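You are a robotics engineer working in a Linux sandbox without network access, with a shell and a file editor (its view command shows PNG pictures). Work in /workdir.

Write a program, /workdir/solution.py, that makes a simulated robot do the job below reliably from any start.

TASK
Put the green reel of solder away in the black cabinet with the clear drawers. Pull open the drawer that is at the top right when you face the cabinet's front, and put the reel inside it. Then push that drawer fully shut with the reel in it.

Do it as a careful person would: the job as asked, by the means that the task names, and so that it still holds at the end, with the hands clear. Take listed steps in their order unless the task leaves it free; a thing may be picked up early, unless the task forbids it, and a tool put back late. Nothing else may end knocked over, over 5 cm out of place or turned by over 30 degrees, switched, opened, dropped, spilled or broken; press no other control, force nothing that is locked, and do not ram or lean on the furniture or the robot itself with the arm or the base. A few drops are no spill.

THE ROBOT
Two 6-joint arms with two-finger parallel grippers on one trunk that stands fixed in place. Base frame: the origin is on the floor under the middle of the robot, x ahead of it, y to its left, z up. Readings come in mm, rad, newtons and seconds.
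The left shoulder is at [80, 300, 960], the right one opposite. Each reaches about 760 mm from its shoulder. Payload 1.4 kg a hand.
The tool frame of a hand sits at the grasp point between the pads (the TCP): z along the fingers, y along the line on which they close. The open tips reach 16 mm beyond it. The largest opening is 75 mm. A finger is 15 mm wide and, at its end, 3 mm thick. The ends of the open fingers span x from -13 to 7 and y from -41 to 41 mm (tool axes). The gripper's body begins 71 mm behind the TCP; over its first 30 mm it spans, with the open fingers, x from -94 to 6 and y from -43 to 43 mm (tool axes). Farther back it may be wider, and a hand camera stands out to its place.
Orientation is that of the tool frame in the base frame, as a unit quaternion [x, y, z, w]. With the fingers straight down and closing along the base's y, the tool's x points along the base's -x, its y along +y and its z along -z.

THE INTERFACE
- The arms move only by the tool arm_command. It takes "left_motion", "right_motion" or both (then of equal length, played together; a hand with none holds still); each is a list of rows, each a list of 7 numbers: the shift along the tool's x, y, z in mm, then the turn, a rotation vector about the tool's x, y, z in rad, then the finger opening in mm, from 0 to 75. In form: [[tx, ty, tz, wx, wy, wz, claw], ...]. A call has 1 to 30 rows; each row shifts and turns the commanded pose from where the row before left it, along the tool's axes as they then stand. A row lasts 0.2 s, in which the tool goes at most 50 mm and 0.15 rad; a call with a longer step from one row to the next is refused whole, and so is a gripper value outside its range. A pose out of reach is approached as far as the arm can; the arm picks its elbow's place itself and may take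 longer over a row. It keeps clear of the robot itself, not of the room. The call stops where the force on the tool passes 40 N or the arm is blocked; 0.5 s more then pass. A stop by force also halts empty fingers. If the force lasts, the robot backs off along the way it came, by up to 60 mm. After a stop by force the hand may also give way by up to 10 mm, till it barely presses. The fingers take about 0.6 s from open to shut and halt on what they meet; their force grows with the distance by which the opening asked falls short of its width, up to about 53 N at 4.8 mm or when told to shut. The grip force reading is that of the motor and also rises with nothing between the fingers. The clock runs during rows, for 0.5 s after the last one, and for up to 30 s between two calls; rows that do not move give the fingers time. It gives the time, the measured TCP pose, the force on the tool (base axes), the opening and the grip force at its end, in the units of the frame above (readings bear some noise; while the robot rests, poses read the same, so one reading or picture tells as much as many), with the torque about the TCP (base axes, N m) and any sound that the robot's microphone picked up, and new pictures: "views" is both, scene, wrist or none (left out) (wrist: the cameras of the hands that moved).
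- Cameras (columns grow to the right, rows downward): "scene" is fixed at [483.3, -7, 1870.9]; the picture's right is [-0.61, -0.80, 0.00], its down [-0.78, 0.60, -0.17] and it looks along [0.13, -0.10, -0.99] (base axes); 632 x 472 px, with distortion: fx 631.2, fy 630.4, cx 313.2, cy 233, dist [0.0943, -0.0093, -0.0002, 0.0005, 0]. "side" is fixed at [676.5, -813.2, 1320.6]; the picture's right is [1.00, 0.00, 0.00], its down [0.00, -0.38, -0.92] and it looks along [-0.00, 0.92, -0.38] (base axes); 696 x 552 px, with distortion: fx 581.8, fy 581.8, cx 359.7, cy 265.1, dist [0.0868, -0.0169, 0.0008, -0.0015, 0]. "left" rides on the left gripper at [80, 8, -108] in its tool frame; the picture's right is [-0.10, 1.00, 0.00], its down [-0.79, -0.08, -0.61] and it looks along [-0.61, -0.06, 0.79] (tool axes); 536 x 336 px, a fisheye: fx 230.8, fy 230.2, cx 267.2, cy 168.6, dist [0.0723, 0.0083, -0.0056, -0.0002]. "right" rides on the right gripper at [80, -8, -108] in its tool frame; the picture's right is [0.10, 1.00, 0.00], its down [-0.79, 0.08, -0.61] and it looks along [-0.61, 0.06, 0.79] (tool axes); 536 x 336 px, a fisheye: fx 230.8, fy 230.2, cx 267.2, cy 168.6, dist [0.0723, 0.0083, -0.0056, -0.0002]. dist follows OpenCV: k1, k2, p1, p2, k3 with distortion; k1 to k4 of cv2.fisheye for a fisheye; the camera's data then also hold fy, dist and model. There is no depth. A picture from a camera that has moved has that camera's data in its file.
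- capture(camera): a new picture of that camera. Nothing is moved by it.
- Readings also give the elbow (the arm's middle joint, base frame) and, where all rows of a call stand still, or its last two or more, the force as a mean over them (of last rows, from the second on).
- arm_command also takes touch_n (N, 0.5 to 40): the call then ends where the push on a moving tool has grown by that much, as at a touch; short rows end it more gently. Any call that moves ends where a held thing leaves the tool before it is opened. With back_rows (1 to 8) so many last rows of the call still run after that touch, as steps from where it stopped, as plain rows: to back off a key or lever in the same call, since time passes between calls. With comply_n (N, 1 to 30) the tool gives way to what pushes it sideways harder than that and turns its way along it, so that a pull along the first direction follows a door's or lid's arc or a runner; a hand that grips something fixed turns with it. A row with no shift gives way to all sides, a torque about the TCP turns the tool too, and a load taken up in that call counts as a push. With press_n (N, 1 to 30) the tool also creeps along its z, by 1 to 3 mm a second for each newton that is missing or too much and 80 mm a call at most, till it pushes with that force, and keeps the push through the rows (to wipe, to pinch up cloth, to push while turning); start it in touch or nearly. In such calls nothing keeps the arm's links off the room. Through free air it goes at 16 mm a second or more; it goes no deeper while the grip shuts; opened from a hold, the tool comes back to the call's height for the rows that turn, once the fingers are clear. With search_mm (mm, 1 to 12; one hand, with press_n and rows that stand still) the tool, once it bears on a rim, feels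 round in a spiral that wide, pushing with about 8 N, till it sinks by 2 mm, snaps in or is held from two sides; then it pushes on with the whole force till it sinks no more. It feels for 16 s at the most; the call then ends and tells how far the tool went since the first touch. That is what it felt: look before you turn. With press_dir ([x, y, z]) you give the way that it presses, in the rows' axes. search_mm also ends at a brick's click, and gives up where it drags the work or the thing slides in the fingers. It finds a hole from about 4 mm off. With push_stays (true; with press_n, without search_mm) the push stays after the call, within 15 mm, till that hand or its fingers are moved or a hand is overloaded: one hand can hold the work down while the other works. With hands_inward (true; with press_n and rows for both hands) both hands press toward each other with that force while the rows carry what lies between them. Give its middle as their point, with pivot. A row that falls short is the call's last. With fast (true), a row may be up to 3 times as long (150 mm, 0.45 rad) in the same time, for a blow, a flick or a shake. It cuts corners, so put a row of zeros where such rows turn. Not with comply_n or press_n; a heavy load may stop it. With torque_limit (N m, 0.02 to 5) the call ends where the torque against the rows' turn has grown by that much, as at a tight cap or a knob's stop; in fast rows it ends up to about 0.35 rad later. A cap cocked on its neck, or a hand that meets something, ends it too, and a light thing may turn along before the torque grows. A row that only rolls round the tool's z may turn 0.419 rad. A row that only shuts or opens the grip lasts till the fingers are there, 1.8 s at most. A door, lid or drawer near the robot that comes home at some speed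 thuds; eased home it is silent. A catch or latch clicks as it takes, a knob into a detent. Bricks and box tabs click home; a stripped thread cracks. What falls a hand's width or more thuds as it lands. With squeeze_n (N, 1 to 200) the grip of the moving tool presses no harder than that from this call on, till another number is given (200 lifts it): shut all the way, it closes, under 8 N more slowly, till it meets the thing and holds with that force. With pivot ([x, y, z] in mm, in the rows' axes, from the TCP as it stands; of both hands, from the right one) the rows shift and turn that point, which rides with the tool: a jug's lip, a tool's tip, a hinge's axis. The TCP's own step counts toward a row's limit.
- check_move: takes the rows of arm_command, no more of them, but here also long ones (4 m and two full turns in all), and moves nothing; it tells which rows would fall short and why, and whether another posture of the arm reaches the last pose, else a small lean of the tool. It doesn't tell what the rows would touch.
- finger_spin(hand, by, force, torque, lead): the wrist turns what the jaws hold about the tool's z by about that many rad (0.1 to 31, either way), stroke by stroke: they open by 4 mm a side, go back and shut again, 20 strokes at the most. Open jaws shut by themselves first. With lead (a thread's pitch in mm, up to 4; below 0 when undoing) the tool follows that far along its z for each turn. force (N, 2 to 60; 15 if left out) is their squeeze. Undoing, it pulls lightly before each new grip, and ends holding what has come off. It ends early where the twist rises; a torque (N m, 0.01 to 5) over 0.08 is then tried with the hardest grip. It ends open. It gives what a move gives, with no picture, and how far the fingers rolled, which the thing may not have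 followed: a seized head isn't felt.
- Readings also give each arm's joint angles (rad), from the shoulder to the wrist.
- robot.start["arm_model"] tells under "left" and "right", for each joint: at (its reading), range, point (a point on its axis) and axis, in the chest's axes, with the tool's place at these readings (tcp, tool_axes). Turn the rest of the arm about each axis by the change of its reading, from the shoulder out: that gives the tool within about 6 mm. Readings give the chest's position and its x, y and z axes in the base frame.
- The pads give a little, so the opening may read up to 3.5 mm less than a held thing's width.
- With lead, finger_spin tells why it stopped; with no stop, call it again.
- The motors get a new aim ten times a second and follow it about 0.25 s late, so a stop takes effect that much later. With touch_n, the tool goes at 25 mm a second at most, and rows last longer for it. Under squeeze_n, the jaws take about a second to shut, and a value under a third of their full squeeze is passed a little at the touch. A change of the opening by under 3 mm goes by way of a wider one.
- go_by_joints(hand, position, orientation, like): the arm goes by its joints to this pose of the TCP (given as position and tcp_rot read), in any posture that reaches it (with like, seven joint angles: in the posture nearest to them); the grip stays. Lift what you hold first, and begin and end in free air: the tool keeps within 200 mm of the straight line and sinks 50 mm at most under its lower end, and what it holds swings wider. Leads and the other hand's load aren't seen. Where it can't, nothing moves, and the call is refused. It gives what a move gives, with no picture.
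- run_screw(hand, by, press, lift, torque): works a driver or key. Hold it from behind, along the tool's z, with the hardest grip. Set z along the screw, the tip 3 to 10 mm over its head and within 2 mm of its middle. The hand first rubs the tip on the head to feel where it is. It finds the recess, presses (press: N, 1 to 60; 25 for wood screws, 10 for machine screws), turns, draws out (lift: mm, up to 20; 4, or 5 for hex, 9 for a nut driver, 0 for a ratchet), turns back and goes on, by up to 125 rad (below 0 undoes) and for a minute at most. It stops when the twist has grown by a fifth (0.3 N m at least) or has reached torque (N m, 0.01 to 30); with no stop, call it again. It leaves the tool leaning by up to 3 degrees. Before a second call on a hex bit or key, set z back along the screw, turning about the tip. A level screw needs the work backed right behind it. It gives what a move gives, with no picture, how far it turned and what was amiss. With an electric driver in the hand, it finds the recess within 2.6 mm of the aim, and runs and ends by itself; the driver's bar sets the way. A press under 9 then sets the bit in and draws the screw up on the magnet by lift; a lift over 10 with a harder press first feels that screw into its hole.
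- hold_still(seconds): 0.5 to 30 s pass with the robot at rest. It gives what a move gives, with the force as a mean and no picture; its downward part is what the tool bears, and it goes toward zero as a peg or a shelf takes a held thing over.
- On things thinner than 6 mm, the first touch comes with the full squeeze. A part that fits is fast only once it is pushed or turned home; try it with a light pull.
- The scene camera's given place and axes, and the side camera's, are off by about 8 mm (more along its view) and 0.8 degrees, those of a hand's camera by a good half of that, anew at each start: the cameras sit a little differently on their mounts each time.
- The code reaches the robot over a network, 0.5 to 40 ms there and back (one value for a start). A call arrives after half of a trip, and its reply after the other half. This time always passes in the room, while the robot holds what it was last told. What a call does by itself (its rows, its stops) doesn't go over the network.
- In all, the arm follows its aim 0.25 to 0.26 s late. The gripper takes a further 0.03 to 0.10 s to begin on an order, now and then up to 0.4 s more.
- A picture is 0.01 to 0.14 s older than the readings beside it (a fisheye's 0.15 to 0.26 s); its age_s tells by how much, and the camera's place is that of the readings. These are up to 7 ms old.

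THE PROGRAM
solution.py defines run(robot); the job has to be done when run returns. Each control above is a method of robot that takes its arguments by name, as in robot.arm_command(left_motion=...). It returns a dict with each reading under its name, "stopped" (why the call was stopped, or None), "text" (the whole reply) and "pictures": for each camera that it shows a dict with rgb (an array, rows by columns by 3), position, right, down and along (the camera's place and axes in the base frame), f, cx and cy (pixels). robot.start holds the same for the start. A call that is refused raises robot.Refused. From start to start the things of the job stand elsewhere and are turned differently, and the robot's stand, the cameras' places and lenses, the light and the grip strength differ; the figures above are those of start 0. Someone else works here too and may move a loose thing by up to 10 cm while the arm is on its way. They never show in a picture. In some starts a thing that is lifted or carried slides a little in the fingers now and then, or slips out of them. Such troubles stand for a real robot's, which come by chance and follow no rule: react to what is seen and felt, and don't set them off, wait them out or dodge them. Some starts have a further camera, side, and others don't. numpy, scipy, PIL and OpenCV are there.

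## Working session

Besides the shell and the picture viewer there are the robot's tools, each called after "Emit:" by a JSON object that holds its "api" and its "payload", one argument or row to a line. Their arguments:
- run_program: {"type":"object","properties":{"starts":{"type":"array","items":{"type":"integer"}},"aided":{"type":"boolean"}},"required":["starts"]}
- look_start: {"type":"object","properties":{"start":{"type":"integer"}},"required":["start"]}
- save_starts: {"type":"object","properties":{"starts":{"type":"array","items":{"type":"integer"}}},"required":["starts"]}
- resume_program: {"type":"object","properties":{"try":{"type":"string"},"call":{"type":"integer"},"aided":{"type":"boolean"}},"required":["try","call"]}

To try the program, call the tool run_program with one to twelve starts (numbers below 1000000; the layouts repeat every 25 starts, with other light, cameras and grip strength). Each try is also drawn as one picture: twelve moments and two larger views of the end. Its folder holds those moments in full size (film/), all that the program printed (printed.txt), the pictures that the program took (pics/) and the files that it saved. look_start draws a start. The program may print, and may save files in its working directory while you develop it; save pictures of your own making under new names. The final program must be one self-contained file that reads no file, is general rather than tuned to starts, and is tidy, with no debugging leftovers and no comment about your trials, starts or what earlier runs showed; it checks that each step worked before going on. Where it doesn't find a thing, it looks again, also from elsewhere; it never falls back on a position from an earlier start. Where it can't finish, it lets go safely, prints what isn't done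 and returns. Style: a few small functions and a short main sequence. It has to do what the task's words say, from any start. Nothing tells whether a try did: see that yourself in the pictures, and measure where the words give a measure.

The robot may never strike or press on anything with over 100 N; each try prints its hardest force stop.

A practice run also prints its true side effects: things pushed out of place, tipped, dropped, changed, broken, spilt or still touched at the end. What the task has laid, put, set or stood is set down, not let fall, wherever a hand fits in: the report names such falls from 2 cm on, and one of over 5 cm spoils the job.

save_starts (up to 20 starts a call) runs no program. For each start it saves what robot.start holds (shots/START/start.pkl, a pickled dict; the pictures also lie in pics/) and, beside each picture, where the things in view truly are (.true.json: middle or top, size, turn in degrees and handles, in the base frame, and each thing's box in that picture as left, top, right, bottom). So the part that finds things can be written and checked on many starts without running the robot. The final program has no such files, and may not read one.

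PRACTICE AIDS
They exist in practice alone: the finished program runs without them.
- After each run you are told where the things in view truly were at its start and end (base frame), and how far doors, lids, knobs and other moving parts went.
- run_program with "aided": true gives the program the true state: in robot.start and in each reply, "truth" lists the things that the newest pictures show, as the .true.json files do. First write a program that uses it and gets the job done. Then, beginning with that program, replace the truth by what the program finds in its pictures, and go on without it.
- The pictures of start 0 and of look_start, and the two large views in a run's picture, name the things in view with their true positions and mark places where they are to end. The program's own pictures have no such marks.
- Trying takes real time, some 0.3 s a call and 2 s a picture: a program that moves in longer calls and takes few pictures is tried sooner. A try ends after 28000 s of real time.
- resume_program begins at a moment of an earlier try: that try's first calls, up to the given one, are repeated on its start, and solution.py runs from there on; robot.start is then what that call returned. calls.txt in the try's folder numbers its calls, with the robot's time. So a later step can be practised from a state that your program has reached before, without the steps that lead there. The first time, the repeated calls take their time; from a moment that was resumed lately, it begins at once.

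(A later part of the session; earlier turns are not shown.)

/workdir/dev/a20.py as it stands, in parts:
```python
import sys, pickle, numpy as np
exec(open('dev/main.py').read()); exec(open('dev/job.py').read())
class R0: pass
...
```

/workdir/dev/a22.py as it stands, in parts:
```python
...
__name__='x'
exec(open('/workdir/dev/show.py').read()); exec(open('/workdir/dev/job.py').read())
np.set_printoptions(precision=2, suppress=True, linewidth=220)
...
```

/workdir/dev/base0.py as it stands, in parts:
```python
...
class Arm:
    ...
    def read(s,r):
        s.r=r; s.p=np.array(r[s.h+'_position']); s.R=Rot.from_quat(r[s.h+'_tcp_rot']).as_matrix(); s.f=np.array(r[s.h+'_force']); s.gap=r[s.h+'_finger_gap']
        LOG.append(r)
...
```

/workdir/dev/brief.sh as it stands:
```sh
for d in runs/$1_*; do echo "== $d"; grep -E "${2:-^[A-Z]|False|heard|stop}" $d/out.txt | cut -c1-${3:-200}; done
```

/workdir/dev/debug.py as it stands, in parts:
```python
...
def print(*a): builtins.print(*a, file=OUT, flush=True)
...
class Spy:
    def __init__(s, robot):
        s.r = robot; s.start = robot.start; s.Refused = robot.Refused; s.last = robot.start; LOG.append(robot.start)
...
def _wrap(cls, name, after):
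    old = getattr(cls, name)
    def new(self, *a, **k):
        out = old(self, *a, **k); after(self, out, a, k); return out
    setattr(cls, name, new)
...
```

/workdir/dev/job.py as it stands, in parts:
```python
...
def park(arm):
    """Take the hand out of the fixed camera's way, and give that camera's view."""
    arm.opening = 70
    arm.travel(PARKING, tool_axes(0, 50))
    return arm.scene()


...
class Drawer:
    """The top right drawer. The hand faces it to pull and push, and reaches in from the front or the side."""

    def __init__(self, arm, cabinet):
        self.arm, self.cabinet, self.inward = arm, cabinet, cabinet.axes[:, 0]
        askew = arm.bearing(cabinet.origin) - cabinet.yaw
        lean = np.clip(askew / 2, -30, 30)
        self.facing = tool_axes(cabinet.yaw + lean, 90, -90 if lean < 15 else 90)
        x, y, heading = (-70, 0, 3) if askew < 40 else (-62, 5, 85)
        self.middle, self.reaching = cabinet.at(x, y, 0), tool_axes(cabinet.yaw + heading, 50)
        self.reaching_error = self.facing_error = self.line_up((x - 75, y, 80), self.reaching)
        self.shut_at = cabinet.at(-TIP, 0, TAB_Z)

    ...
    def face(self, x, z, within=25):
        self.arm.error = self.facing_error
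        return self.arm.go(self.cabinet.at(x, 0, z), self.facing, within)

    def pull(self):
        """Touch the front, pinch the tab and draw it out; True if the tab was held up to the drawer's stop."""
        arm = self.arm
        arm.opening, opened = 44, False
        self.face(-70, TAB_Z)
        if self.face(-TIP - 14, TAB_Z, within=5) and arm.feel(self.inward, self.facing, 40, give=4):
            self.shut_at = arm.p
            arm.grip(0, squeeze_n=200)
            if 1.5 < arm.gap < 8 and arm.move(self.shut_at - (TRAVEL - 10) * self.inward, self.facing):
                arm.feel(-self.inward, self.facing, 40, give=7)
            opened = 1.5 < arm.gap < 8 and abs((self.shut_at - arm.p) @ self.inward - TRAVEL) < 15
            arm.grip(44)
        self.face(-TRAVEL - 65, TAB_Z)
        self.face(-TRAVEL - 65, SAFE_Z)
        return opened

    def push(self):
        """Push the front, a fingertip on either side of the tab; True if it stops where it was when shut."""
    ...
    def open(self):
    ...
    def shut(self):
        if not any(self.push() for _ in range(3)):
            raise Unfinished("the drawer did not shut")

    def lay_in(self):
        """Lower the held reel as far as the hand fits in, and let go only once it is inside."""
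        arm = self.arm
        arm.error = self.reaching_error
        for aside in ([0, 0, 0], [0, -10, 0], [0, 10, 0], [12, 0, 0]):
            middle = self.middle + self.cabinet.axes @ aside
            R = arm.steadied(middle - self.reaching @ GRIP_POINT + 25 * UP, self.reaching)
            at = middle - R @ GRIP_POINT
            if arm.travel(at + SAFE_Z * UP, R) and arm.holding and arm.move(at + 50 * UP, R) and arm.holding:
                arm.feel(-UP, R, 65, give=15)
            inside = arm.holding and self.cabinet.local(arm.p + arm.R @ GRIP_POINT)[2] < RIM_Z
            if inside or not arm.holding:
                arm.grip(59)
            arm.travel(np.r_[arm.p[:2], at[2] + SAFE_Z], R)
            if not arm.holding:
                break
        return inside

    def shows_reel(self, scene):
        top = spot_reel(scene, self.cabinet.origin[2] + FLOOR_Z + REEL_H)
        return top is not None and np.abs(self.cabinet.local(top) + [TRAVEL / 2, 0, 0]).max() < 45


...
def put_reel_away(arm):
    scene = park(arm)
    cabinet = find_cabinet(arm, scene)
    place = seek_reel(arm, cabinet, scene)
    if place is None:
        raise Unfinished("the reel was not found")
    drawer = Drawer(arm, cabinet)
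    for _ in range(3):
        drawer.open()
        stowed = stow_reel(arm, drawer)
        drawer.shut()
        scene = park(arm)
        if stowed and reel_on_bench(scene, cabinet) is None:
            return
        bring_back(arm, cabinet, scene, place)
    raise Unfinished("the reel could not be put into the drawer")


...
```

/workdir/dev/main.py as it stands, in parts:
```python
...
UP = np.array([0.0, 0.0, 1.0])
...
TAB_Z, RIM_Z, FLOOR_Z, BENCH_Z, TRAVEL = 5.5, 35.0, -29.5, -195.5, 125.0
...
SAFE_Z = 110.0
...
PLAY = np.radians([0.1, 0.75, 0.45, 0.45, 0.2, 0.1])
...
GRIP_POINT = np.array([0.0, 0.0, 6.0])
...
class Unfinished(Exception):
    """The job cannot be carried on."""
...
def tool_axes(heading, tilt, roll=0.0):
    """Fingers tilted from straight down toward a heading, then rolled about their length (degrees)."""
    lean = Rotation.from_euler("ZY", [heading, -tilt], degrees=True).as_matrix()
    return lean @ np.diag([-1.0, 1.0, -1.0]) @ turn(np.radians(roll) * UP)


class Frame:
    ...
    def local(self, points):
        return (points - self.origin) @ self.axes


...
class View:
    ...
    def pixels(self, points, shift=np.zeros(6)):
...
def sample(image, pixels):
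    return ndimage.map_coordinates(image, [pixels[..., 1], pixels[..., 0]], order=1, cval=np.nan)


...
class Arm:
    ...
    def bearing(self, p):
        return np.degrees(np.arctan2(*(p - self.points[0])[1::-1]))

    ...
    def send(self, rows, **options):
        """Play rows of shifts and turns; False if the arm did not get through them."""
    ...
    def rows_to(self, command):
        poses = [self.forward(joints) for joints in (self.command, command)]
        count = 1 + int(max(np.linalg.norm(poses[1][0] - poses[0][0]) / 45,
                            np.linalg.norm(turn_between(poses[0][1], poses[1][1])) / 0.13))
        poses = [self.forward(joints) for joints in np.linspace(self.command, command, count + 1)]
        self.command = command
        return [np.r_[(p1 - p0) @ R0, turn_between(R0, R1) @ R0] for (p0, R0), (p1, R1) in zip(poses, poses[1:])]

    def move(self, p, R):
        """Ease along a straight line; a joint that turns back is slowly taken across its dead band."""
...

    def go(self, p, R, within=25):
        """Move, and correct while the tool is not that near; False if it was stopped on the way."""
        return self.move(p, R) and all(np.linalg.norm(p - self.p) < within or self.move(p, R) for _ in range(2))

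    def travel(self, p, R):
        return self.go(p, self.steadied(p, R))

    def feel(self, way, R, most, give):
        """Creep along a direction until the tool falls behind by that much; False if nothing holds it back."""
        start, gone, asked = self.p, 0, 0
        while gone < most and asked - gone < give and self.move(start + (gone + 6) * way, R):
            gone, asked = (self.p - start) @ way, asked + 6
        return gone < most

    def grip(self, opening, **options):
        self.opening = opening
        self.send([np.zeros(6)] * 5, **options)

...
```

```bash
cd /workdir; cp dev/main.py dev/main_022.py; cp dev/job.py dev/job_022.py; python3 - <<'E'
import re
m=open('dev/main.py').read()
old=m[m.index('    def go(self, p, R, within=25):'):m.index('    def travel(self')]
m=m.replace(old,'''    def go(self, p, R, within=25):
        """Move through free air, again while the tool is not that near; False if it was stopped on the way."""
        for _ in range(3):
            if not self.move(p, R):
                return False
            self.command = self.joints + PLAY * self.way
            if np.linalg.norm(p - self.p) < within:
                break
        return True

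''')
old=m[m.index('    def feel(self'):m.index('    def grip(self')]
m=m.replace(old,'''    def feel(self, way, R, most, give):
        """Creep on until the tool falls behind by that much, then ease off; False if nothing holds it back."""
        start, gone, asked = self.p, 0, 0
        while gone < most and asked - gone < give and self.move(start + (gone + 6) * way, R):
            gone, asked = (self.p - start) @ way, asked + 6
        self.way = np.zeros(6)
        self.send(self.rows_to(self.joints))
        return gone < most

''')
open('dev/main.py','w').write(m)
j=open('dev/job.py').read()
j=j.replace('''    def __init__(self, arm, cabinet):
        self.arm, self.cabinet, self.inward = arm, cabinet, cabinet.axes[:, 0]
        askew = arm.bearing(cabinet.origin) - cabinet.yaw
        lean = np.clip(askew / 2, -30, 30)
        self.facing = tool_axes(cabinet.yaw + lean, 90, -90 if lean < 15 else 90)
        x, y, heading = (-70, 0, 3) if askew < 40 else (-62, 5, 85)
''','''    def __init__(self, arm, cabinet, scene):
        self.arm, self.cabinet, self.inward, self.scene_when_shut = arm, cabinet, cabinet.axes[:, 0], scene
        askew = arm.bearing(cabinet.origin) - cabinet.yaw
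        x, y, heading, roll = (-70, 0, 3, -90) if askew < 40 else (-62, 5, 85, 90)
        self.facing = tool_axes(cabinet.yaw + np.clip(1.25 * askew, -30, 30), 90, roll)
''')
j=j.replace('''            arm.grip(44)
        self.face(-TRAVEL - 65, TAB_Z)
        self.face(-TRAVEL - 65, SAFE_Z)
        return opened
''','''        self.withdraw()
        return opened
''')
j=j.replace('''        self.face(-TRAVEL - 65, TAB_Z)
        self.face(-TRAVEL - 65, SAFE_Z)
        return shut
''','''        self.withdraw()
        return shut

    def withdraw(self):
        """Back away with the fingers wide open, so that they do not drag the tab along."""
        self.arm.grip(75)
        self.face(-TRAVEL - 65, TAB_Z)
        self.face(-TRAVEL - 65, SAFE_Z)
''')
j=j.replace('''        if not any(self.push() for _ in range(3)):
            raise Unfinished("the drawer did not shut")
''','''        """Shut the drawer, take the hand away and give the fixed camera's view of the outcome."""
        for _ in range(3):
            pushed, scene = self.push(), park(self.arm)
            if pushed and not self.sticks_out(scene):
                return scene
        raise Unfinished("the drawer did not shut")
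''')
j=j.replace('''            if arm.travel(at + SAFE_Z * UP, R) and arm.holding and arm.move(at + 50 * UP, R) and arm.holding:
                arm.feel(-UP, R, 65, give=15)
            inside = arm.holding and self.cabinet.local(arm.p + arm.R @ GRIP_POINT)[2] < RIM_Z
''','''            inside = (arm.travel(at + SAFE_Z * UP, R) and arm.holding and arm.move(at + 50 * UP, R) and arm.holding
                      and arm.feel(-UP, R, 65, give=15) and arm.holding
                      and self.cabinet.local(arm.p + arm.R @ GRIP_POINT)[2] < RIM_Z)
''')
j=j.replace('''    def shows_reel(self, scene):''','''    def sticks_out(self, scene):
        """A drawer that is not shut lights up the strip before the black cabinet."""
        strip = np.mgrid[-40:6, -50:51, RIM_Z:RIM_Z + 1].reshape(3, -1).T @ self.cabinet.axes.T + self.cabinet.origin
        change = scene.log - self.scene_when_shut.log
        return np.percentile(sample(change, scene.pixels(strip)), 95) - np.median(change) > 0.15

    def shows_reel(self, scene):''')
j=j.replace('Drawer(arm, cabinet)','Drawer(arm, cabinet, scene)')
j=j.replace('''        drawer.shut()
        scene = park(arm)
''','''        scene = drawer.shut()
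''')
open('dev/job.py','w').write(j)
d=open('dev/debug.py').read()
d+="_wrap(Drawer, 'sticks_out', lambda d, ok, a, k: print('STICKS', ok))\n"
open('dev/debug.py','w').write(d)
E
cat dev/main.py dev/job.py dev/debug.py > solution.py; python3 -c "import ast;ast.parse(open('solution.py').read())"; grep -h CABINET runs/022_*/out.txt | cut -c1-100
```

```text
CABINET [709.2 -78.9 932.8] -44.5 (array([ 717.1, -113.1,  935.5]), np.float64(-45.0)) [ -2.1  12.  
CABINET [ 696.8 -120.8  944.5] -45.3 (array([ 717.1, -113.1,  935.5]), np.float64(-45.0)) [-16.7 -18
CABINET [775.7 -83.8 940.4] -1.0 (array([787. , -73. , 935.5]), np.float64(-0.0)) [-10.    5.7  19.7
CABINET [783.8 -55.8 936.5] 0.6 (array([787. , -73. , 935.5]), np.float64(-0.0)) [ 2.9 16.2  5.7] [-
CABINET [788.6 -89.1 957. ] -0.4 (array([787. , -73. , 935.5]), np.float64(-0.0)) [ 2.7 -3.3 36.5] [
CABINET [701.3 -93.  928.2] -44.5 (array([ 717.1, -113.1,  935.5]), np.float64(-45.0)) [-14.7   4.4 
CABINET [ 789.2 -183.9  927.4] 0.0 (array([ 787. , -173. ,  935.5]), np.float64(-0.0)) [ 11.9 -14.8 
CABINET [ 787.7 -165.5  944.6] -0.4 (array([ 787. , -173. ,  935.5]), np.float64(-0.0)) [ 5.7 11.9 1
```

Emit:
{"api": "run_program", "payload": {
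  "starts": [13,14,15,36,10],
  "aided": true
}}

```text
start 13: the program ran to its end; ended at 291 s after 99 calls; force stops 2, the hardest at 40 N; side effects: none; picture: runs/023_start13/film.png
truly, at the start (base frame, mm): top right small parts cabinet drawer middle [860.0, -73.0, 925.0], slid to 0.0 (shut 0.0, open 125.0); solder reel middle [669.0, -181.0, 754.0], turned 168.0 degrees; top right small parts cabinet drawer inside top [862.0, -73.0, 906.0], turned -90.0 degrees; tester's TEST key middle [474.0, 357.0, 764.0], slid to -0.0 (shut 0.0, open 2.0); cell tester's contact clip middle [465.0, 383.0, 770.0], turned to -0.0 degrees (shut 0.0, open 100.0); cell tester middle [495.0, 380.0, 754.0], turned -96.0 degrees; pencil middle [270.0, 250.0, 744.0], turned -90.0 degrees; steel parts dish middle [520.0, 200.0, 761.0], turned -90.0 degrees; rechargeable cell middle [488.0, 475.0, 742.0], turned -66.0 degrees; rechargeable cell middle [529.0, 448.0, 742.0], turned -116.0 degrees; insulating tape middle [445.0, 90.0, 749.0], turned -90.0 degrees; small circuit board middle [450.0, 520.0, 744.0], turned -83.0 degrees; cross screwdriver middle [660.0, 330.0, 755.0], turned -6.0 degrees; cell charger's contact clip middle [600.0, 475.0, 770.0], turned to -0.0 degrees (shut 0.0, open 100.0); small circuit board middle [542.0, 518.0, 744.0], turned -89.0 degrees; pliers middle [658.0, 178.0, 748.0], turned -81.0 degrees
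truly, at the end (base frame, mm): top right small parts cabinet drawer middle [860.0, -73.0, 925.0], slid to -0.0 (shut 0.0, open 125.0); solder reel middle [835.0, -68.0, 920.0], turned 105.0 degrees; top right small parts cabinet drawer inside top [862.0, -73.0, 906.0], turned -90.0 degrees; tester's TEST key middle [474.0, 357.0, 764.0], slid to -0.0 (shut 0.0, open 2.0); cell tester's contact clip middle [465.0, 383.0, 770.0], turned to -0.0 degrees (shut 0.0, open 100.0); cell tester middle [495.0, 380.0, 754.0], turned -96.0 degrees; pencil middle [270.0, 250.0, 744.0], turned -90.0 degrees; steel parts dish middle [520.0, 200.0, 761.0], turned -90.0 degrees; rechargeable cell middle [488.0, 475.0, 742.0], turned -66.0 degrees; rechargeable cell middle [529.0, 448.0, 742.0], turned -116.0 degrees; insulating tape middle [445.0, 90.0, 749.0], turned -90.0 degrees; small circuit board middle [450.0, 520.0, 744.0], turned -83.0 degrees; cross screwdriver middle [660.0, 330.0, 755.0], turned -6.0 degrees; cell charger's contact clip middle [600.0, 475.0, 770.0], turned to -0.0 degrees (shut 0.0, open 100.0); small circuit board middle [542.0, 518.0, 744.0], turned -89.0 degrees; pliers middle [658.0, 178.0, 748.0], turned -81.0 degrees
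truly, parts that move: top right small parts cabinet drawer slides from 0 (shut) to 125 (open) mm: 0 at the start, 0 to 124.8 on the way, -0 at the end; tester's TEST key slides from 0 (shut) to 2 (open) mm: -0 at the start, -0 to -0 on the way, -0 at the end; cell tester's contact clip turns from 0 (shut) to 100 (open) degrees: -0 at the start, -0 to -0 on the way, -0 at the end; cell charger's contact clip turns from 0 (shut) to 100 (open) degrees: -0 at the start, -0 to -0 on the way, -0 at the end; top third small parts cabinet drawer slides from 0 (shut) to 125 (open) mm: 0 at the start, 0 to 0 on the way, 0 at the end; middle right small parts cabinet drawer slides from 0 (shut) to 125 (open) mm: 0 at the start, 0 to 0 on the way, 0 at the end; middle third small parts cabinet drawer slides from 0 (shut) to 125 (open) mm: 0 at the start, 0 to 0 on the way, 0 at the end; bottom right small parts cabinet drawer slides from 0 (shut) to 125 (open) mm: 0 at the start, 0 to 0 on the way, 0 at the end

start 14: the program ran to its end; ended at 201 s after 70 calls; force stops 2, the hardest at 40 N; side effects: none; picture: runs/023_start14/film.png
truly, at the start (base frame, mm): top right small parts cabinet drawer middle [860.0, -73.0, 925.0], slid to 0.0 (shut 0.0, open 125.0); solder reel middle [680.0, -193.0, 754.0], turned 86.0 degrees; top right small parts cabinet drawer inside top [862.0, -73.0, 906.0], turned -90.0 degrees; tester's TEST key middle [474.0, 357.0, 764.0], slid to -0.0 (shut 0.0, open 2.0); cell tester's contact clip middle [465.0, 383.0, 770.0], turned to -0.0 degrees (shut 0.0, open 100.0); cell tester middle [495.0, 380.0, 754.0], turned -96.0 degrees; pencil middle [270.0, 250.0, 744.0], turned -90.0 degrees; steel parts dish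 middle [520.0, 200.0, 761.0], turned -90.0 degrees; rechargeable cell middle [488.0, 475.0, 742.0], turned -66.0 degrees; rechargeable cell middle [529.0, 448.0, 742.0], turned -116.0 degrees; insulating tape middle [445.0, 90.0, 749.0], turned -90.0 degrees; small circuit board middle [450.0, 520.0, 744.0], turned -83.0 degrees; cross screwdriver middle [660.0, 330.0, 755.0], turned -6.0 degrees; cell charger's contact clip middle [600.0, 475.0, 770.0], turned to -0.0 degrees (shut 0.0, open 100.0); small circuit board middle [542.0, 518.0, 744.0], turned -89.0 degrees; pliers middle [658.0, 178.0, 748.0], turned -81.0 degrees
truly, at the end (base frame, mm): top right small parts cabinet drawer middle [860.0, -73.0, 925.0], slid to -0.0 (shut 0.0, open 125.0); solder reel middle [830.0, -74.0, 920.0], turned 28.0 degrees; tester's TEST key middle [474.0, 357.0, 764.0], slid to -0.0 (shut 0.0, open 2.0); cell tester's contact clip middle [465.0, 383.0, 770.0], turned to -0.0 degrees (shut 0.0, open 100.0); cell tester middle [495.0, 380.0, 754.0], turned -96.0 degrees; pencil middle [270.0, 250.0, 744.0], turned -90.0 degrees; steel parts dish middle [520.0, 200.0, 761.0], turned -90.0 degrees; rechargeable cell middle [488.0, 475.0, 742.0], turned -66.0 degrees; rechargeable cell middle [529.0, 448.0, 742.0], turned -116.0 degrees; insulating tape middle [445.0, 90.0, 749.0], turned -90.0 degrees; small circuit board middle [450.0, 520.0, 744.0], turned -83.0 degrees; cross screwdriver middle [660.0, 330.0, 755.0], turned -6.0 degrees; cell charger's contact clip middle [600.0, 475.0, 770.0], turned to -0.0 degrees (shut 0.0, open 100.0); small circuit board middle [542.0, 518.0, 744.0], turned -89.0 degrees; pliers middle [658.0, 178.0, 748.0], turned -81.0 degrees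; cell charger middle [641.0, 475.0, 757.0], turned -90.0 degrees
truly, parts that move: top right small parts cabinet drawer slides from 0 (shut) to 125 (open) mm: 0 at the start, 0 to 124.8 on the way, -0 at the end; tester's TEST key slides from 0 (shut) to 2 (open) mm: -0 at the start, -0 to -0 on the way, -0 at the end; cell tester's contact clip turns from 0 (shut) to 100 (open) degrees: -0 at the start, -0 to -0 on the way, -0 at the end; cell charger's contact clip turns from 0 (shut) to 100 (open) degrees: -0 at the start, -0 to -0 on the way, -0 at the end; top third small parts cabinet drawer slides from 0 (shut) to 125 (open) mm: 0 at the start, 0 to 0 on the way, 0 at the end; middle right small parts cabinet drawer slides from 0 (shut) to 125 (open) mm: 0 at the start, 0 to 0 on the way, 0 at the end; middle third small parts cabinet drawer slides from 0 (shut) to 125 (open) mm: 0 at the start, 0 to 0 on the way, 0 at the end; bottom right small parts cabinet drawer slides from 0 (shut) to 125 (open) mm: 0 at the start, 0 to 0 on the way, 0 at the end

start 15: the program ran to its end; ended at 197 s after 68 calls; force stops 2, the hardest at 40 N; side effects: none; picture: runs/023_start15/film.png
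truly, at the start (base frame, mm): top right small parts cabinet drawer middle [860.0, -73.0, 925.0], slid to 0.0 (shut 0.0, open 125.0); solder reel middle [655.0, -197.0, 754.0], turned -146.0 degrees; top right small parts cabinet drawer inside top [862.0, -73.0, 906.0], turned -90.0 degrees; tester's TEST key middle [474.0, 357.0, 764.0], slid to -0.0 (shut 0.0, open 2.0); cell tester's contact clip middle [465.0, 383.0, 770.0], turned to -0.0 degrees (shut 0.0, open 100.0); cell tester middle [495.0, 380.0, 754.0], turned -96.0 degrees; pencil middle [270.0, 250.0, 744.0], turned -90.0 degrees; steel parts dish middle [520.0, 200.0, 761.0], turned -90.0 degrees; rechargeable cell middle [488.0, 475.0, 742.0], turned -66.0 degrees; rechargeable cell middle [529.0, 448.0, 742.0], turned -116.0 degrees; insulating tape middle [445.0, 90.0, 749.0], turned -90.0 degrees; small circuit board middle [450.0, 520.0, 744.0], turned -83.0 degrees; cross screwdriver middle [660.0, 330.0, 755.0], turned -6.0 degrees; cell charger's contact clip middle [600.0, 475.0, 770.0], turned to -0.0 degrees (shut 0.0, open 100.0); small circuit board middle [542.0, 518.0, 744.0], turned -89.0 degrees; pliers middle [658.0, 178.0, 748.0], turned -81.0 degrees
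truly, at the end (base frame, mm): top right small parts cabinet drawer middle [860.0, -73.0, 925.0], slid to -0.0 (shut 0.0, open 125.0); solder reel middle [840.0, -74.0, 920.0], turned 158.0 degrees; tester's TEST key middle [474.0, 357.0, 764.0], slid to -0.0 (shut 0.0, open 2.0); cell tester's contact clip middle [465.0, 383.0, 770.0], turned to -0.0 degrees (shut 0.0, open 100.0); cell tester middle [495.0, 380.0, 754.0], turned -96.0 degrees; pencil middle [270.0, 250.0, 744.0], turned -90.0 degrees; steel parts dish middle [520.0, 200.0, 761.0], turned -90.0 degrees; rechargeable cell middle [488.0, 475.0, 742.0], turned -66.0 degrees; rechargeable cell middle [529.0, 448.0, 742.0], turned -116.0 degrees; insulating tape middle [445.0, 90.0, 749.0], turned -90.0 degrees; small circuit board middle [450.0, 520.0, 744.0], turned -83.0 degrees; cross screwdriver middle [660.0, 330.0, 755.0], turned -6.0 degrees; cell charger's contact clip middle [600.0, 475.0, 770.0], turned to -0.0 degrees (shut 0.0, open 100.0); small circuit board middle [542.0, 518.0, 744.0], turned -89.0 degrees; pliers middle [658.0, 178.0, 748.0], turned -81.0 degrees; cell charger middle [641.0, 475.0, 757.0], turned -90.0 degrees
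truly, parts that move: top right small parts cabinet drawer slides from 0 (shut) to 125 (open) mm: 0 at the start, 0 to 124.8 on the way, -0 at the end; tester's TEST key slides from 0 (shut) to 2 (open) mm: -0 at the start, -0 to -0 on the way, -0 at the end; cell tester's contact clip turns from 0 (shut) to 100 (open) degrees: -0 at the start, -0 to -0 on the way, -0 at the end; cell charger's contact clip turns from 0 (shut) to 100 (open) degrees: -0 at the start, -0 to -0 on the way, -0 at the end; top third small parts cabinet drawer slides from 0 (shut) to 125 (open) mm: 0 at the start, 0 to 0 on the way, 0 at the end; middle right small parts cabinet drawer slides from 0 (shut) to 125 (open) mm: 0 at the start, 0 to 0 on the way, 0 at the end; middle third small parts cabinet drawer slides from 0 (shut) to 125 (open) mm: 0 at the start, 0 to 0 on the way, 0 at the end; bottom right small parts cabinet drawer slides from 0 (shut) to 125 (open) mm: 0 at the start, 0 to 0 on the way, 0 at the end

start 36: the program ran to its end; ended at 200 s after 68 calls; force stops 1, the hardest at 40 N; side effects: none; picture: runs/023_start36/film.png
truly, at the start (base frame, mm): top right small parts cabinet drawer middle [860.0, -173.0, 925.0], slid to 0.0 (shut 0.0, open 125.0); solder reel middle [660.0, -277.0, 754.0], turned -45.0 degrees; top right small parts cabinet drawer inside top [862.0, -173.0, 906.0], turned -90.0 degrees; cell tester's contact clip middle [465.0, 283.0, 770.0], turned to -0.0 degrees (shut 0.0, open 100.0); tester's TEST key middle [474.0, 257.0, 764.0], slid to -0.0 (shut 0.0, open 2.0); cell tester middle [495.0, 280.0, 754.0], turned -96.0 degrees; rechargeable cell middle [488.0, 375.0, 742.0], turned -66.0 degrees; small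 circuit board middle [450.0, 420.0, 744.0], turned -83.0 degrees; rechargeable cell middle [529.0, 348.0, 742.0], turned -116.0 degrees; small circuit board middle [542.0, 418.0, 744.0], turned -89.0 degrees; parts bin middle [540.0, -150.0, 802.0], turned -90.0 degrees; pencil middle [270.0, 150.0, 744.0], turned -90.0 degrees; cell charger's contact clip middle [600.0, 375.0, 770.0], turned to -0.0 degrees (shut 0.0, open 100.0); steel parts dish middle [520.0, 100.0, 761.0], turned -90.0 degrees; used adapter board middle [270.0, -100.0, 744.0], turned -90.0 degrees; cell charger middle [641.0, 375.0, 757.0], turned -90.0 degrees
truly, at the end (base frame, mm): top right small parts cabinet drawer middle [860.0, -173.0, 925.0], slid to -0.0 (shut 0.0, open 125.0); solder reel middle [836.0, -175.0, 920.0], turned -95.0 degrees; top right small parts cabinet drawer inside top [862.0, -173.0, 906.0], turned -90.0 degrees; cell tester's contact clip middle [465.0, 283.0, 770.0], turned to -0.0 degrees (shut 0.0, open 100.0); tester's TEST key middle [474.0, 257.0, 764.0], slid to -0.0 (shut 0.0, open 2.0); cell tester middle [495.0, 280.0, 754.0], turned -96.0 degrees; rechargeable cell middle [488.0, 375.0, 742.0], turned -66.0 degrees; small circuit board middle [450.0, 420.0, 744.0], turned -83.0 degrees; rechargeable cell middle [529.0, 348.0, 742.0], turned -116.0 degrees; small circuit board middle [542.0, 418.0, 744.0], turned -89.0 degrees; pencil middle [270.0, 150.0, 744.0], turned -90.0 degrees; cell charger's contact clip middle [600.0, 375.0, 770.0], turned to -0.0 degrees (shut 0.0, open 100.0); steel parts dish middle [520.0, 100.0, 761.0], turned -90.0 degrees; cell charger middle [641.0, 375.0, 757.0], turned -90.0 degrees; cross screwdriver middle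 [660.0, 230.0, 755.0], turned -6.0 degrees; reflow plate's knob middle [645.0, 482.0, 765.0], turned to 0.0 degrees (shut 0.0, open 120.0)
truly, parts that move: top right small parts cabinet drawer slides from 0 (shut) to 125 (open) mm: 0 at the start, 0 to 124.8 on the way, -0 at the end; cell tester's contact clip turns from 0 (shut) to 100 (open) degrees: -0 at the start, -0 to -0 on the way, -0 at the end; tester's TEST key slides from 0 (shut) to 2 (open) mm: -0 at the start, -0 to -0 on the way, -0 at the end; cell charger's contact clip turns from 0 (shut) to 100 (open) degrees: -0 at the start, -0 to -0 on the way, -0 at the end; reflow plate's knob turns from 0 (shut) to 120 (open) degrees: 0 at the start, 0 to 0 on the way, 0 at the end; top third small parts cabinet drawer slides from 0 (shut) to 125 (open) mm: 0 at the start, 0 to 0 on the way, 0 at the end; middle right small parts cabinet drawer slides from 0 (shut) to 125 (open) mm: 0 at the start, 0 to 0 on the way, 0 at the end; middle third small parts cabinet drawer slides from 0 (shut) to 125 (open) mm: 0 at the start, 0 to 0 on the way, 0 at the end

start 10: the program ran to its end; ended at 291 s after 100 calls; force stops 0; side effects: none; picture: runs/023_start10/film.png
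truly, at the start (base frame, mm): top right small parts cabinet drawer middle [769.0, -165.0, 925.0], slid to 0.0 (shut 0.0, open 125.0); solder reel middle [571.0, -120.0, 754.0], turned 72.0 degrees; top right small parts cabinet drawer inside top [770.0, -166.0, 906.0], turned -135.0 degrees; used adapter board middle [403.0, 304.0, 744.0], turned -135.0 degrees; insulating tape middle [590.0, 244.0, 749.0], turned -135.0 degrees; parts bin middle [559.0, 78.0, 802.0], turned -135.0 degrees; pencil middle [580.0, 481.0, 744.0], turned -135.0 degrees; box of wood screws middle [668.0, -251.0, 766.0], turned -51.0 degrees; steel parts dish middle [721.0, 269.0, 761.0], turned -135.0 degrees; used adapter board middle [608.0, 49.0, 748.0], turned -149.0 degrees; used adapter board middle [607.0, 1.0, 748.0], turned -127.0 degrees; middle right small parts cabinet drawer middle [769.0, -165.0, 848.0], slid to 0.0 (shut 0.0, open 125.0); bottom right small parts cabinet drawer middle [769.0, -165.0, 770.0], slid to 0.0 (shut 0.0, open 125.0); tester's TEST key middle [800.0, 412.0, 764.0], slid to -0.0 (shut 0.0, open 2.0); pliers middle [803.0, 156.0, 748.0], turned -126.0 degrees
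truly, at the end (base frame, mm): top right small parts cabinet drawer middle [769.0, -165.0, 925.0], slid to -0.0 (shut 0.0, open 125.0); solder reel middle [772.0, -150.0, 920.0], turned 79.0 degrees; top right small parts cabinet drawer inside top [770.0, -166.0, 906.0], turned -135.0 degrees; used adapter board middle [403.0, 304.0, 744.0], turned -135.0 degrees; insulating tape middle [590.0, 244.0, 749.0], turned -135.0 degrees; parts bin middle [559.0, 79.0, 802.0], turned -135.0 degrees; pencil middle [580.0, 481.0, 744.0], turned -135.0 degrees; steel parts dish middle [721.0, 269.0, 761.0], turned -135.0 degrees; used adapter board middle [609.0, 51.0, 748.0], turned -149.0 degrees; used adapter board middle [607.0, 3.0, 748.0], turned -127.0 degrees; box of wood screws middle [668.0, -251.0, 766.0], turned -51.0 degrees; tester's TEST key middle [800.0, 412.0, 764.0], slid to -0.0 (shut 0.0, open 2.0); pliers middle [803.0, 156.0, 748.0], turned -126.0 degrees
truly, parts that move: top right small parts cabinet drawer slides from 0 (shut) to 125 (open) mm: 0 at the start, 0 to 124.8 on the way, -0 at the end; middle right small parts cabinet drawer slides from 0 (shut) to 125 (open) mm: 0 at the start, 0 to 0 on the way, 0 at the end; bottom right small parts cabinet drawer slides from 0 (shut) to 125 (open) mm: 0 at the start, 0 to 0 on the way, 0 at the end; tester's TEST key slides from 0 (shut) to 2 (open) mm: -0 at the start, -0 to -0 on the way, -0 at the end; top third small parts cabinet drawer slides from 0 (shut) to 125 (open) mm: 0 at the start, 0 to 0 on the way, 0 at the end; middle third small parts cabinet drawer slides from 0 (shut) to 125 (open) mm: 0 at the start, 0 to 0 on the way, 0 at the end; top second small parts cabinet drawer slides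 from 0 (shut) to 125 (open) mm: 0 at the start, 0 to 0 on the way, 0 at the end; bottom third small parts cabinet drawer slides from 0 (shut) to 125 (open) mm: 0 at the start, 0 to 0 on the way, 0 at the end
```

```bash
cd /workdir; sh dev/brief.sh 023 '^(FELT|PU|LAID|PICK|STOW|STICK|Not|Done|PLAN)|stop|False' 190; sed -n 11,28p runs/023_start14/out.txt | cut -c1-230
```

```text
== runs/023_start10
FELT True [-11.    7.8   7.4] [-13.2  89.9] e90 False
FELT True [-138.4    9.3    6.2] [-14.5  89.9] e99 False
PULLED True touch [-16.1   4.7   7.4]
PLAN (array([38.2, 47. ]), array([-86.4, -68.1, 135. ]), 32, 101)
reel 36 False 0.95 0.96 shift [0. 0. 0.] offset [ -6.2  28.  -15.9] twist [-4.8  4.8  1.4] p [544.7 -98.7 794.3]
PICKED False
PLAN (array([42.9, 52. ]), array([-102.5,  -95.3,  135. ]), 4, 83)
 t148.2 p [ 552.9 -123.6  851.9] [43. 52.] e109 miss [ 38.9  37.9 -51.2] lag [0. 0. 0. 0. 0. 0.] f [-1. -0.  1.] gap 28.0 | 123.9 ([600, -118, 754], 0) stopped in row 16 (right hand): the he
PICKED False
PLAN (array([37.3, 52. ]), array([-111.3,  -84.9,  135. ]), 22, 96)
PICKED True
FELT True [-62.    9.7  12.5] [40.3 57.2] e48 (array([-57.4,  16.3,  -4.5]), 17)
LAID True
STOWED True (array([-58.1,  12.7, -15.5]), 0)
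FELT True [-10.9  14.4   7.6] [-13.4  90.2] e87 False
PUSHED True
STICKS False
Done: the reel is in the top right drawer, and the drawer is shut.
== runs/023_start13
 t48.8 p [758.4 -82.5 946.1] [20. 91.] e42 miss [-5.8  0.8  0.4] lag [0. 0. 0. 0. 0. 0.] f [-8. -1.  0.] gap 44.1 | -0.0 ([669, -181, 754], 0) stopped in row 8 (right hand): the force on the
FELT True [-11.8   3.1   5.5] [19.8 90.7] e42 False
FELT True [-139.2    2.3    4.1] [22.9 89.6] e98 False
PULLED True touch [-17.4   1.    5.5]
PLAN (array([60.6, 52. ]), array([ -68.8, -121.9,  135. ]), 21, 37)
reel 39 False 0.45 0.88 shift [0. 0. 0.] offset [-19.1 -13.9  14.1] twist [-0.9 -3.2 -0.2] p [ 649.  -194.8  763.6]
PICKED False
PLAN (array([60.7, 52. ]), array([ -68.5, -122.1,  135. ]), 21, 45)
 t156.1 p [ 642.8 -189.5  860.2] [60. 58.] e46 miss [ -1.9   3.6 -50.4] lag [0. 0. 0. 0. 0. 0.] f [1. 0. 0.] gap 24.8 | 124.4 ([649, -179, 754], 0) stopped in row 14 (right hand): the held t
PICKED False
PLAN (array([66.2, 52. ]), array([ -56.5, -128.1,  135. ]), 22, 43)
PICKED True
FELT True [-67.9   5.5  33.3] [ 2.5 67. ] e40 (array([-73. ,  -4. ,  20.5]), 16)
LAID True
STOWED True (array([-75. ,   5. , -15.5]), 0)
 t271.9 p [758.5 -78.2 947.6] [19. 91.] e39 miss [-5.1  0.7 -0.9] lag [0. 0. 0. 0. 0. 0.] f [-11.  -3.   1.] gap 43.7 | -0.0 ([835, -68, 920], 0) stopped in row 9 (right hand): the force on 
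FELT True [-12.    7.2   7.5] [18.9 90.5] e40 False
PUSHED True
STICKS False
Done: the reel is in the top right drawer, and the drawer is shut.
== runs/023_start14
 t48.0 p [764.9 -54.2 942.4] [21. 91.] e56 miss [-5.8  0.3  0.6] lag [0. 0. 0. 0. 0. 0.] f [ 1.  2. -0.] gap 43.8 | -0.0 ([680, -193, 754], 0) stopped in row 8 (right hand): the force on the
FELT True [-13.1   4.    5.6] [20.9 90.6] e56 False
FELT True [-138.2    8.7    6.1] [25.  89.6] e104 False
PULLED True touch [-18.8   1.9   5.6]
PLAN (array([61.5, 52. ]), array([ -66.7, -123.1,  135. ]), 26, 46)
PICKED True
FELT True [-69.1   3.5  28.6] [ 3.9 62.7] e44 (array([-74. ,   3. ,  12.5]), 11)
LAID True
STOWED True (array([-78. ,  -1. , -15.5]), 0)
 t181.6 p [765.1 -53.  943.9] [21. 91.] e56 miss [-5.6  1.9 -0.4] lag [0. 0. 0. 0. 0. 0.] f [ 2.  3. -0.] gap 43.8 | -0.0 ([830, -74, 920], 0) stopped in row 9 (right hand): the force on the
FELT True [-13.    5.2   7. ] [20.7 90.5] e56 False
PUSHED True
STICKS False
Done: the reel is in the top right drawer, and the drawer is shut.
== runs/023_start15
 t48.4 p [769.1 -88.8 963.9] [18. 90.] e45 miss [-6.9  0.2 -0.2] lag [0. 0. 0. 0. 0. 0.] f [-5. -1.  0.] gap 44.3 | -0.0 ([655, -197, 754], 0) stopped in row 7 (right hand): the force on the
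FELT True [-13.9   2.2   6.8] [18.  90.3] e45 False
FELT True [-140.2    4.7    6.5] [22.3 89.5] e99 False
PULLED True touch [-19.6   0.3   6.8]
PLAN (array([58.5, 52. ]), array([ -73.1, -119.4,  135. ]), 29, 49)
PICKED True
FELT True [-63.5   6.9  34. ] [ 3.3 67.3] e39 (array([-68. ,   0. ,  20.5]), 16)
LAID True
STOWED True (array([-69. ,  -1. , -15.5]), 0)
 t179.0 p [769.2 -84.3 965.4] [18. 91.] e44 miss [-5.6  2.2  2. ] lag [0. 0. 0. 0. 0. 0.] f [-1.  0.  0.] gap 44.3 | -0.0 ([840, -74, 920], 0) stopped in row 8 (right hand): the force on the
FELT True [-13.8   6.8   8.3] [18.3 90.6] e44 False
PUSHED True
STICKS False
Done: the reel is in the top right drawer, and the drawer is shut.
== runs/023_start36
FELT True [-12.1   1.5   6.5] [10.9 90.3] e63 False
FELT True [-137.5    1.6    5.8] [14.8 89.7] e110 False
PULLED True touch [-18.    0.3   6.5]
PLAN (array([48.4, 47. ]), array([-73. , -82.3, 135. ]), 9, 52)
PICKED True
FELT True [-66.8   4.2  26.7] [ 2.4 56.5] e39 (array([-71. ,  -3. ,   7.5]), 6)
LAID True
STOWED True (array([-72. ,  -2. , -15.5]), 0)
 t182.0 p [ 769.9 -165.4  951.9] [ 9. 90.] e62 miss [-7.1 -1.7 -0.2] lag [0. 0. 0. 0. 0. 0.] f [-1.  0. -1.] gap 44.4 | -0.0 ([836, -175, 920], 0) stopped in row 8 (right hand): the force on
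FELT True [-11.9   1.3   7.2] [ 9.2 90.5] e62 False
PUSHED True
STICKS False
Done: the reel is in the top right drawer, and the drawer is shut.
 t41.3 p [753.9 -54.7 941.8] [23. 90.] e63 miss [ 0.2  1.4 -0.4] lag [-0.2  0.5 -0.1  0.3 -0.2  0. ] f [-8. -2.  2.] gap 43.8 | 0.0 ([680, -193, 754], 0) 
 t43.6 p [759.7 -54.7 941.9] [23. 90.] e60 miss [-0.2 -0.1  0.1] lag [ 0.   0.8 -0.5  0.5 -0.  -0.2] f [-10.  -4.   2.] gap 43.8 | 0.0 ([680, -193, 754], 0) 
 t46.0 p [764.7 -54.9 941.4] [23. 90.] e58 miss [-1.  -0.3 -0.4] lag [-0.1  1.1 -1.   0.6 -0.4 -0.3] f [-18.  -5.   3.] gap 43.8 | -0.0 ([680, -193, 754], 0) 
 t48.0 p [764.9 -54.2 942.4] [21. 91.] e56 miss [-5.8  0.3  0.6] lag [0. 0. 0. 0. 0. 0.] f [ 1.  2. -0.] gap 43.8 | -0.0 ([680, -193, 754], 0) stopped in row 8 (right hand): the force on the tool passed its limit at 40 N (the read
 t48.7 p [764.9 -54.1 942.3] [21. 91.] e56 miss [-5.8  0.4  0.5] lag [0. 0. 0. 0. 0. 0.] f [-0.  1. -0.] gap 44.1 | -0.0 ([680, -193, 754], 0) 
FELT True [-13.1   4.    5.6] [20.9 90.6] e56 False
 t50.5 p [764.5 -53.3 944.3] [21. 91.] e56 miss [-6.2  1.2  2.5] lag [ 0.   0.  -0.1  0.6  0.6  0.3] f [-2.  0.  1.] gap 2.7 | -0.0 ([680, -193, 754], 0) 
 t54.7 p [650.1 -52.1 943.3] [24. 90.] e101 miss [0.2 3.1 1. ] lag [ 0.1 -0.7  0.4  0.1  1.6  0.3] f [ 5.  5. -2.] gap 2.7 | 115.0 ([680, -193, 754], 0) 
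 t57.0 p [644.7 -52.1 943.2] [24. 90.] e103 miss [ 0.6  0.1 -0.1] lag [ 0.3 -0.6  0.4 -0.2  2.6  0.2] f [ 4.  3. -2.] gap 2.7 | 120.4 ([680, -193, 754], 0) 
 t59.4 p [640.1 -51.6 943.1] [24. 90.] e104 miss [ 1.4  0.6 -0.2] lag [ 0.6 -0.7  0.6 -0.5  3.8 -0.1] f [ 6.  2. -2.] gap 2.7 | 124.8 ([680, -193, 754], 0) 
 t61.8 p [638.5 -49.1 943.7] [24. 90.] e104 miss [4.4 3.2 0.4] lag [ 0.9 -1.1  1.9 -1.4  5.1 -0.2] f [22.  9. -5.] gap 2.7 | 124.8 ([680, -193, 754], 0) 
 t64.3 p [638.  -49.  944.1] [24. 90.] e104 miss [5.5 3.3 0.8] lag [ 1.3 -1.6  3.6 -2.7  6.3 -0.4] f [33. 12. -6.] gap 2.7 | 124.8 ([680, -193, 754], 0) 
 t65.1 p [640.  -51.  942.9] [25. 90.] e104 miss [ 7.5  1.3 -0.4] lag [ 0.6 -0.1  0.  -0.2  1.6  0. ] f [ 2.  1. -0.] gap 2.7 | 124.8 ([680, -193, 754], 0) 
FELT True [-138.2    8.7    6.1] [25.  89.6] e104 False
 t67.0 p [639.9 -50.9 942.9] [25. 89.] e104 miss [ 7.4  1.4 -0.4] lag [ 0.6 -0.1  0.  -0.1  1.5  0. ] f [ 1.  1. -2.] gap 74.3 | 124.4 ([680, -193, 754], 0) 
 t70.4 p [593.1 -60.9 939.4] [23. 89.] e117 miss [-0.6 -3.2 -2.8] lag [ 1.1 -0.7 -0.2 -0.8  2.4 -0.2] f [ 4.  1. -4.] gap 74.3 | 124.4 ([680, -193, 754], 0) 
 t74.6 p [ 593.3  -57.7 1047.6] [23. 90.] e114 miss [-0.4  0.   0.9] lag [ 0.1 -0.5 -0.5  0.1 -0.   0. ] f [-1. -0. -3.] gap 74.3 | 124.4 ([680, -193, 754], 0) 
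PULLED True touch [-18.8   1.9   5.6]
```

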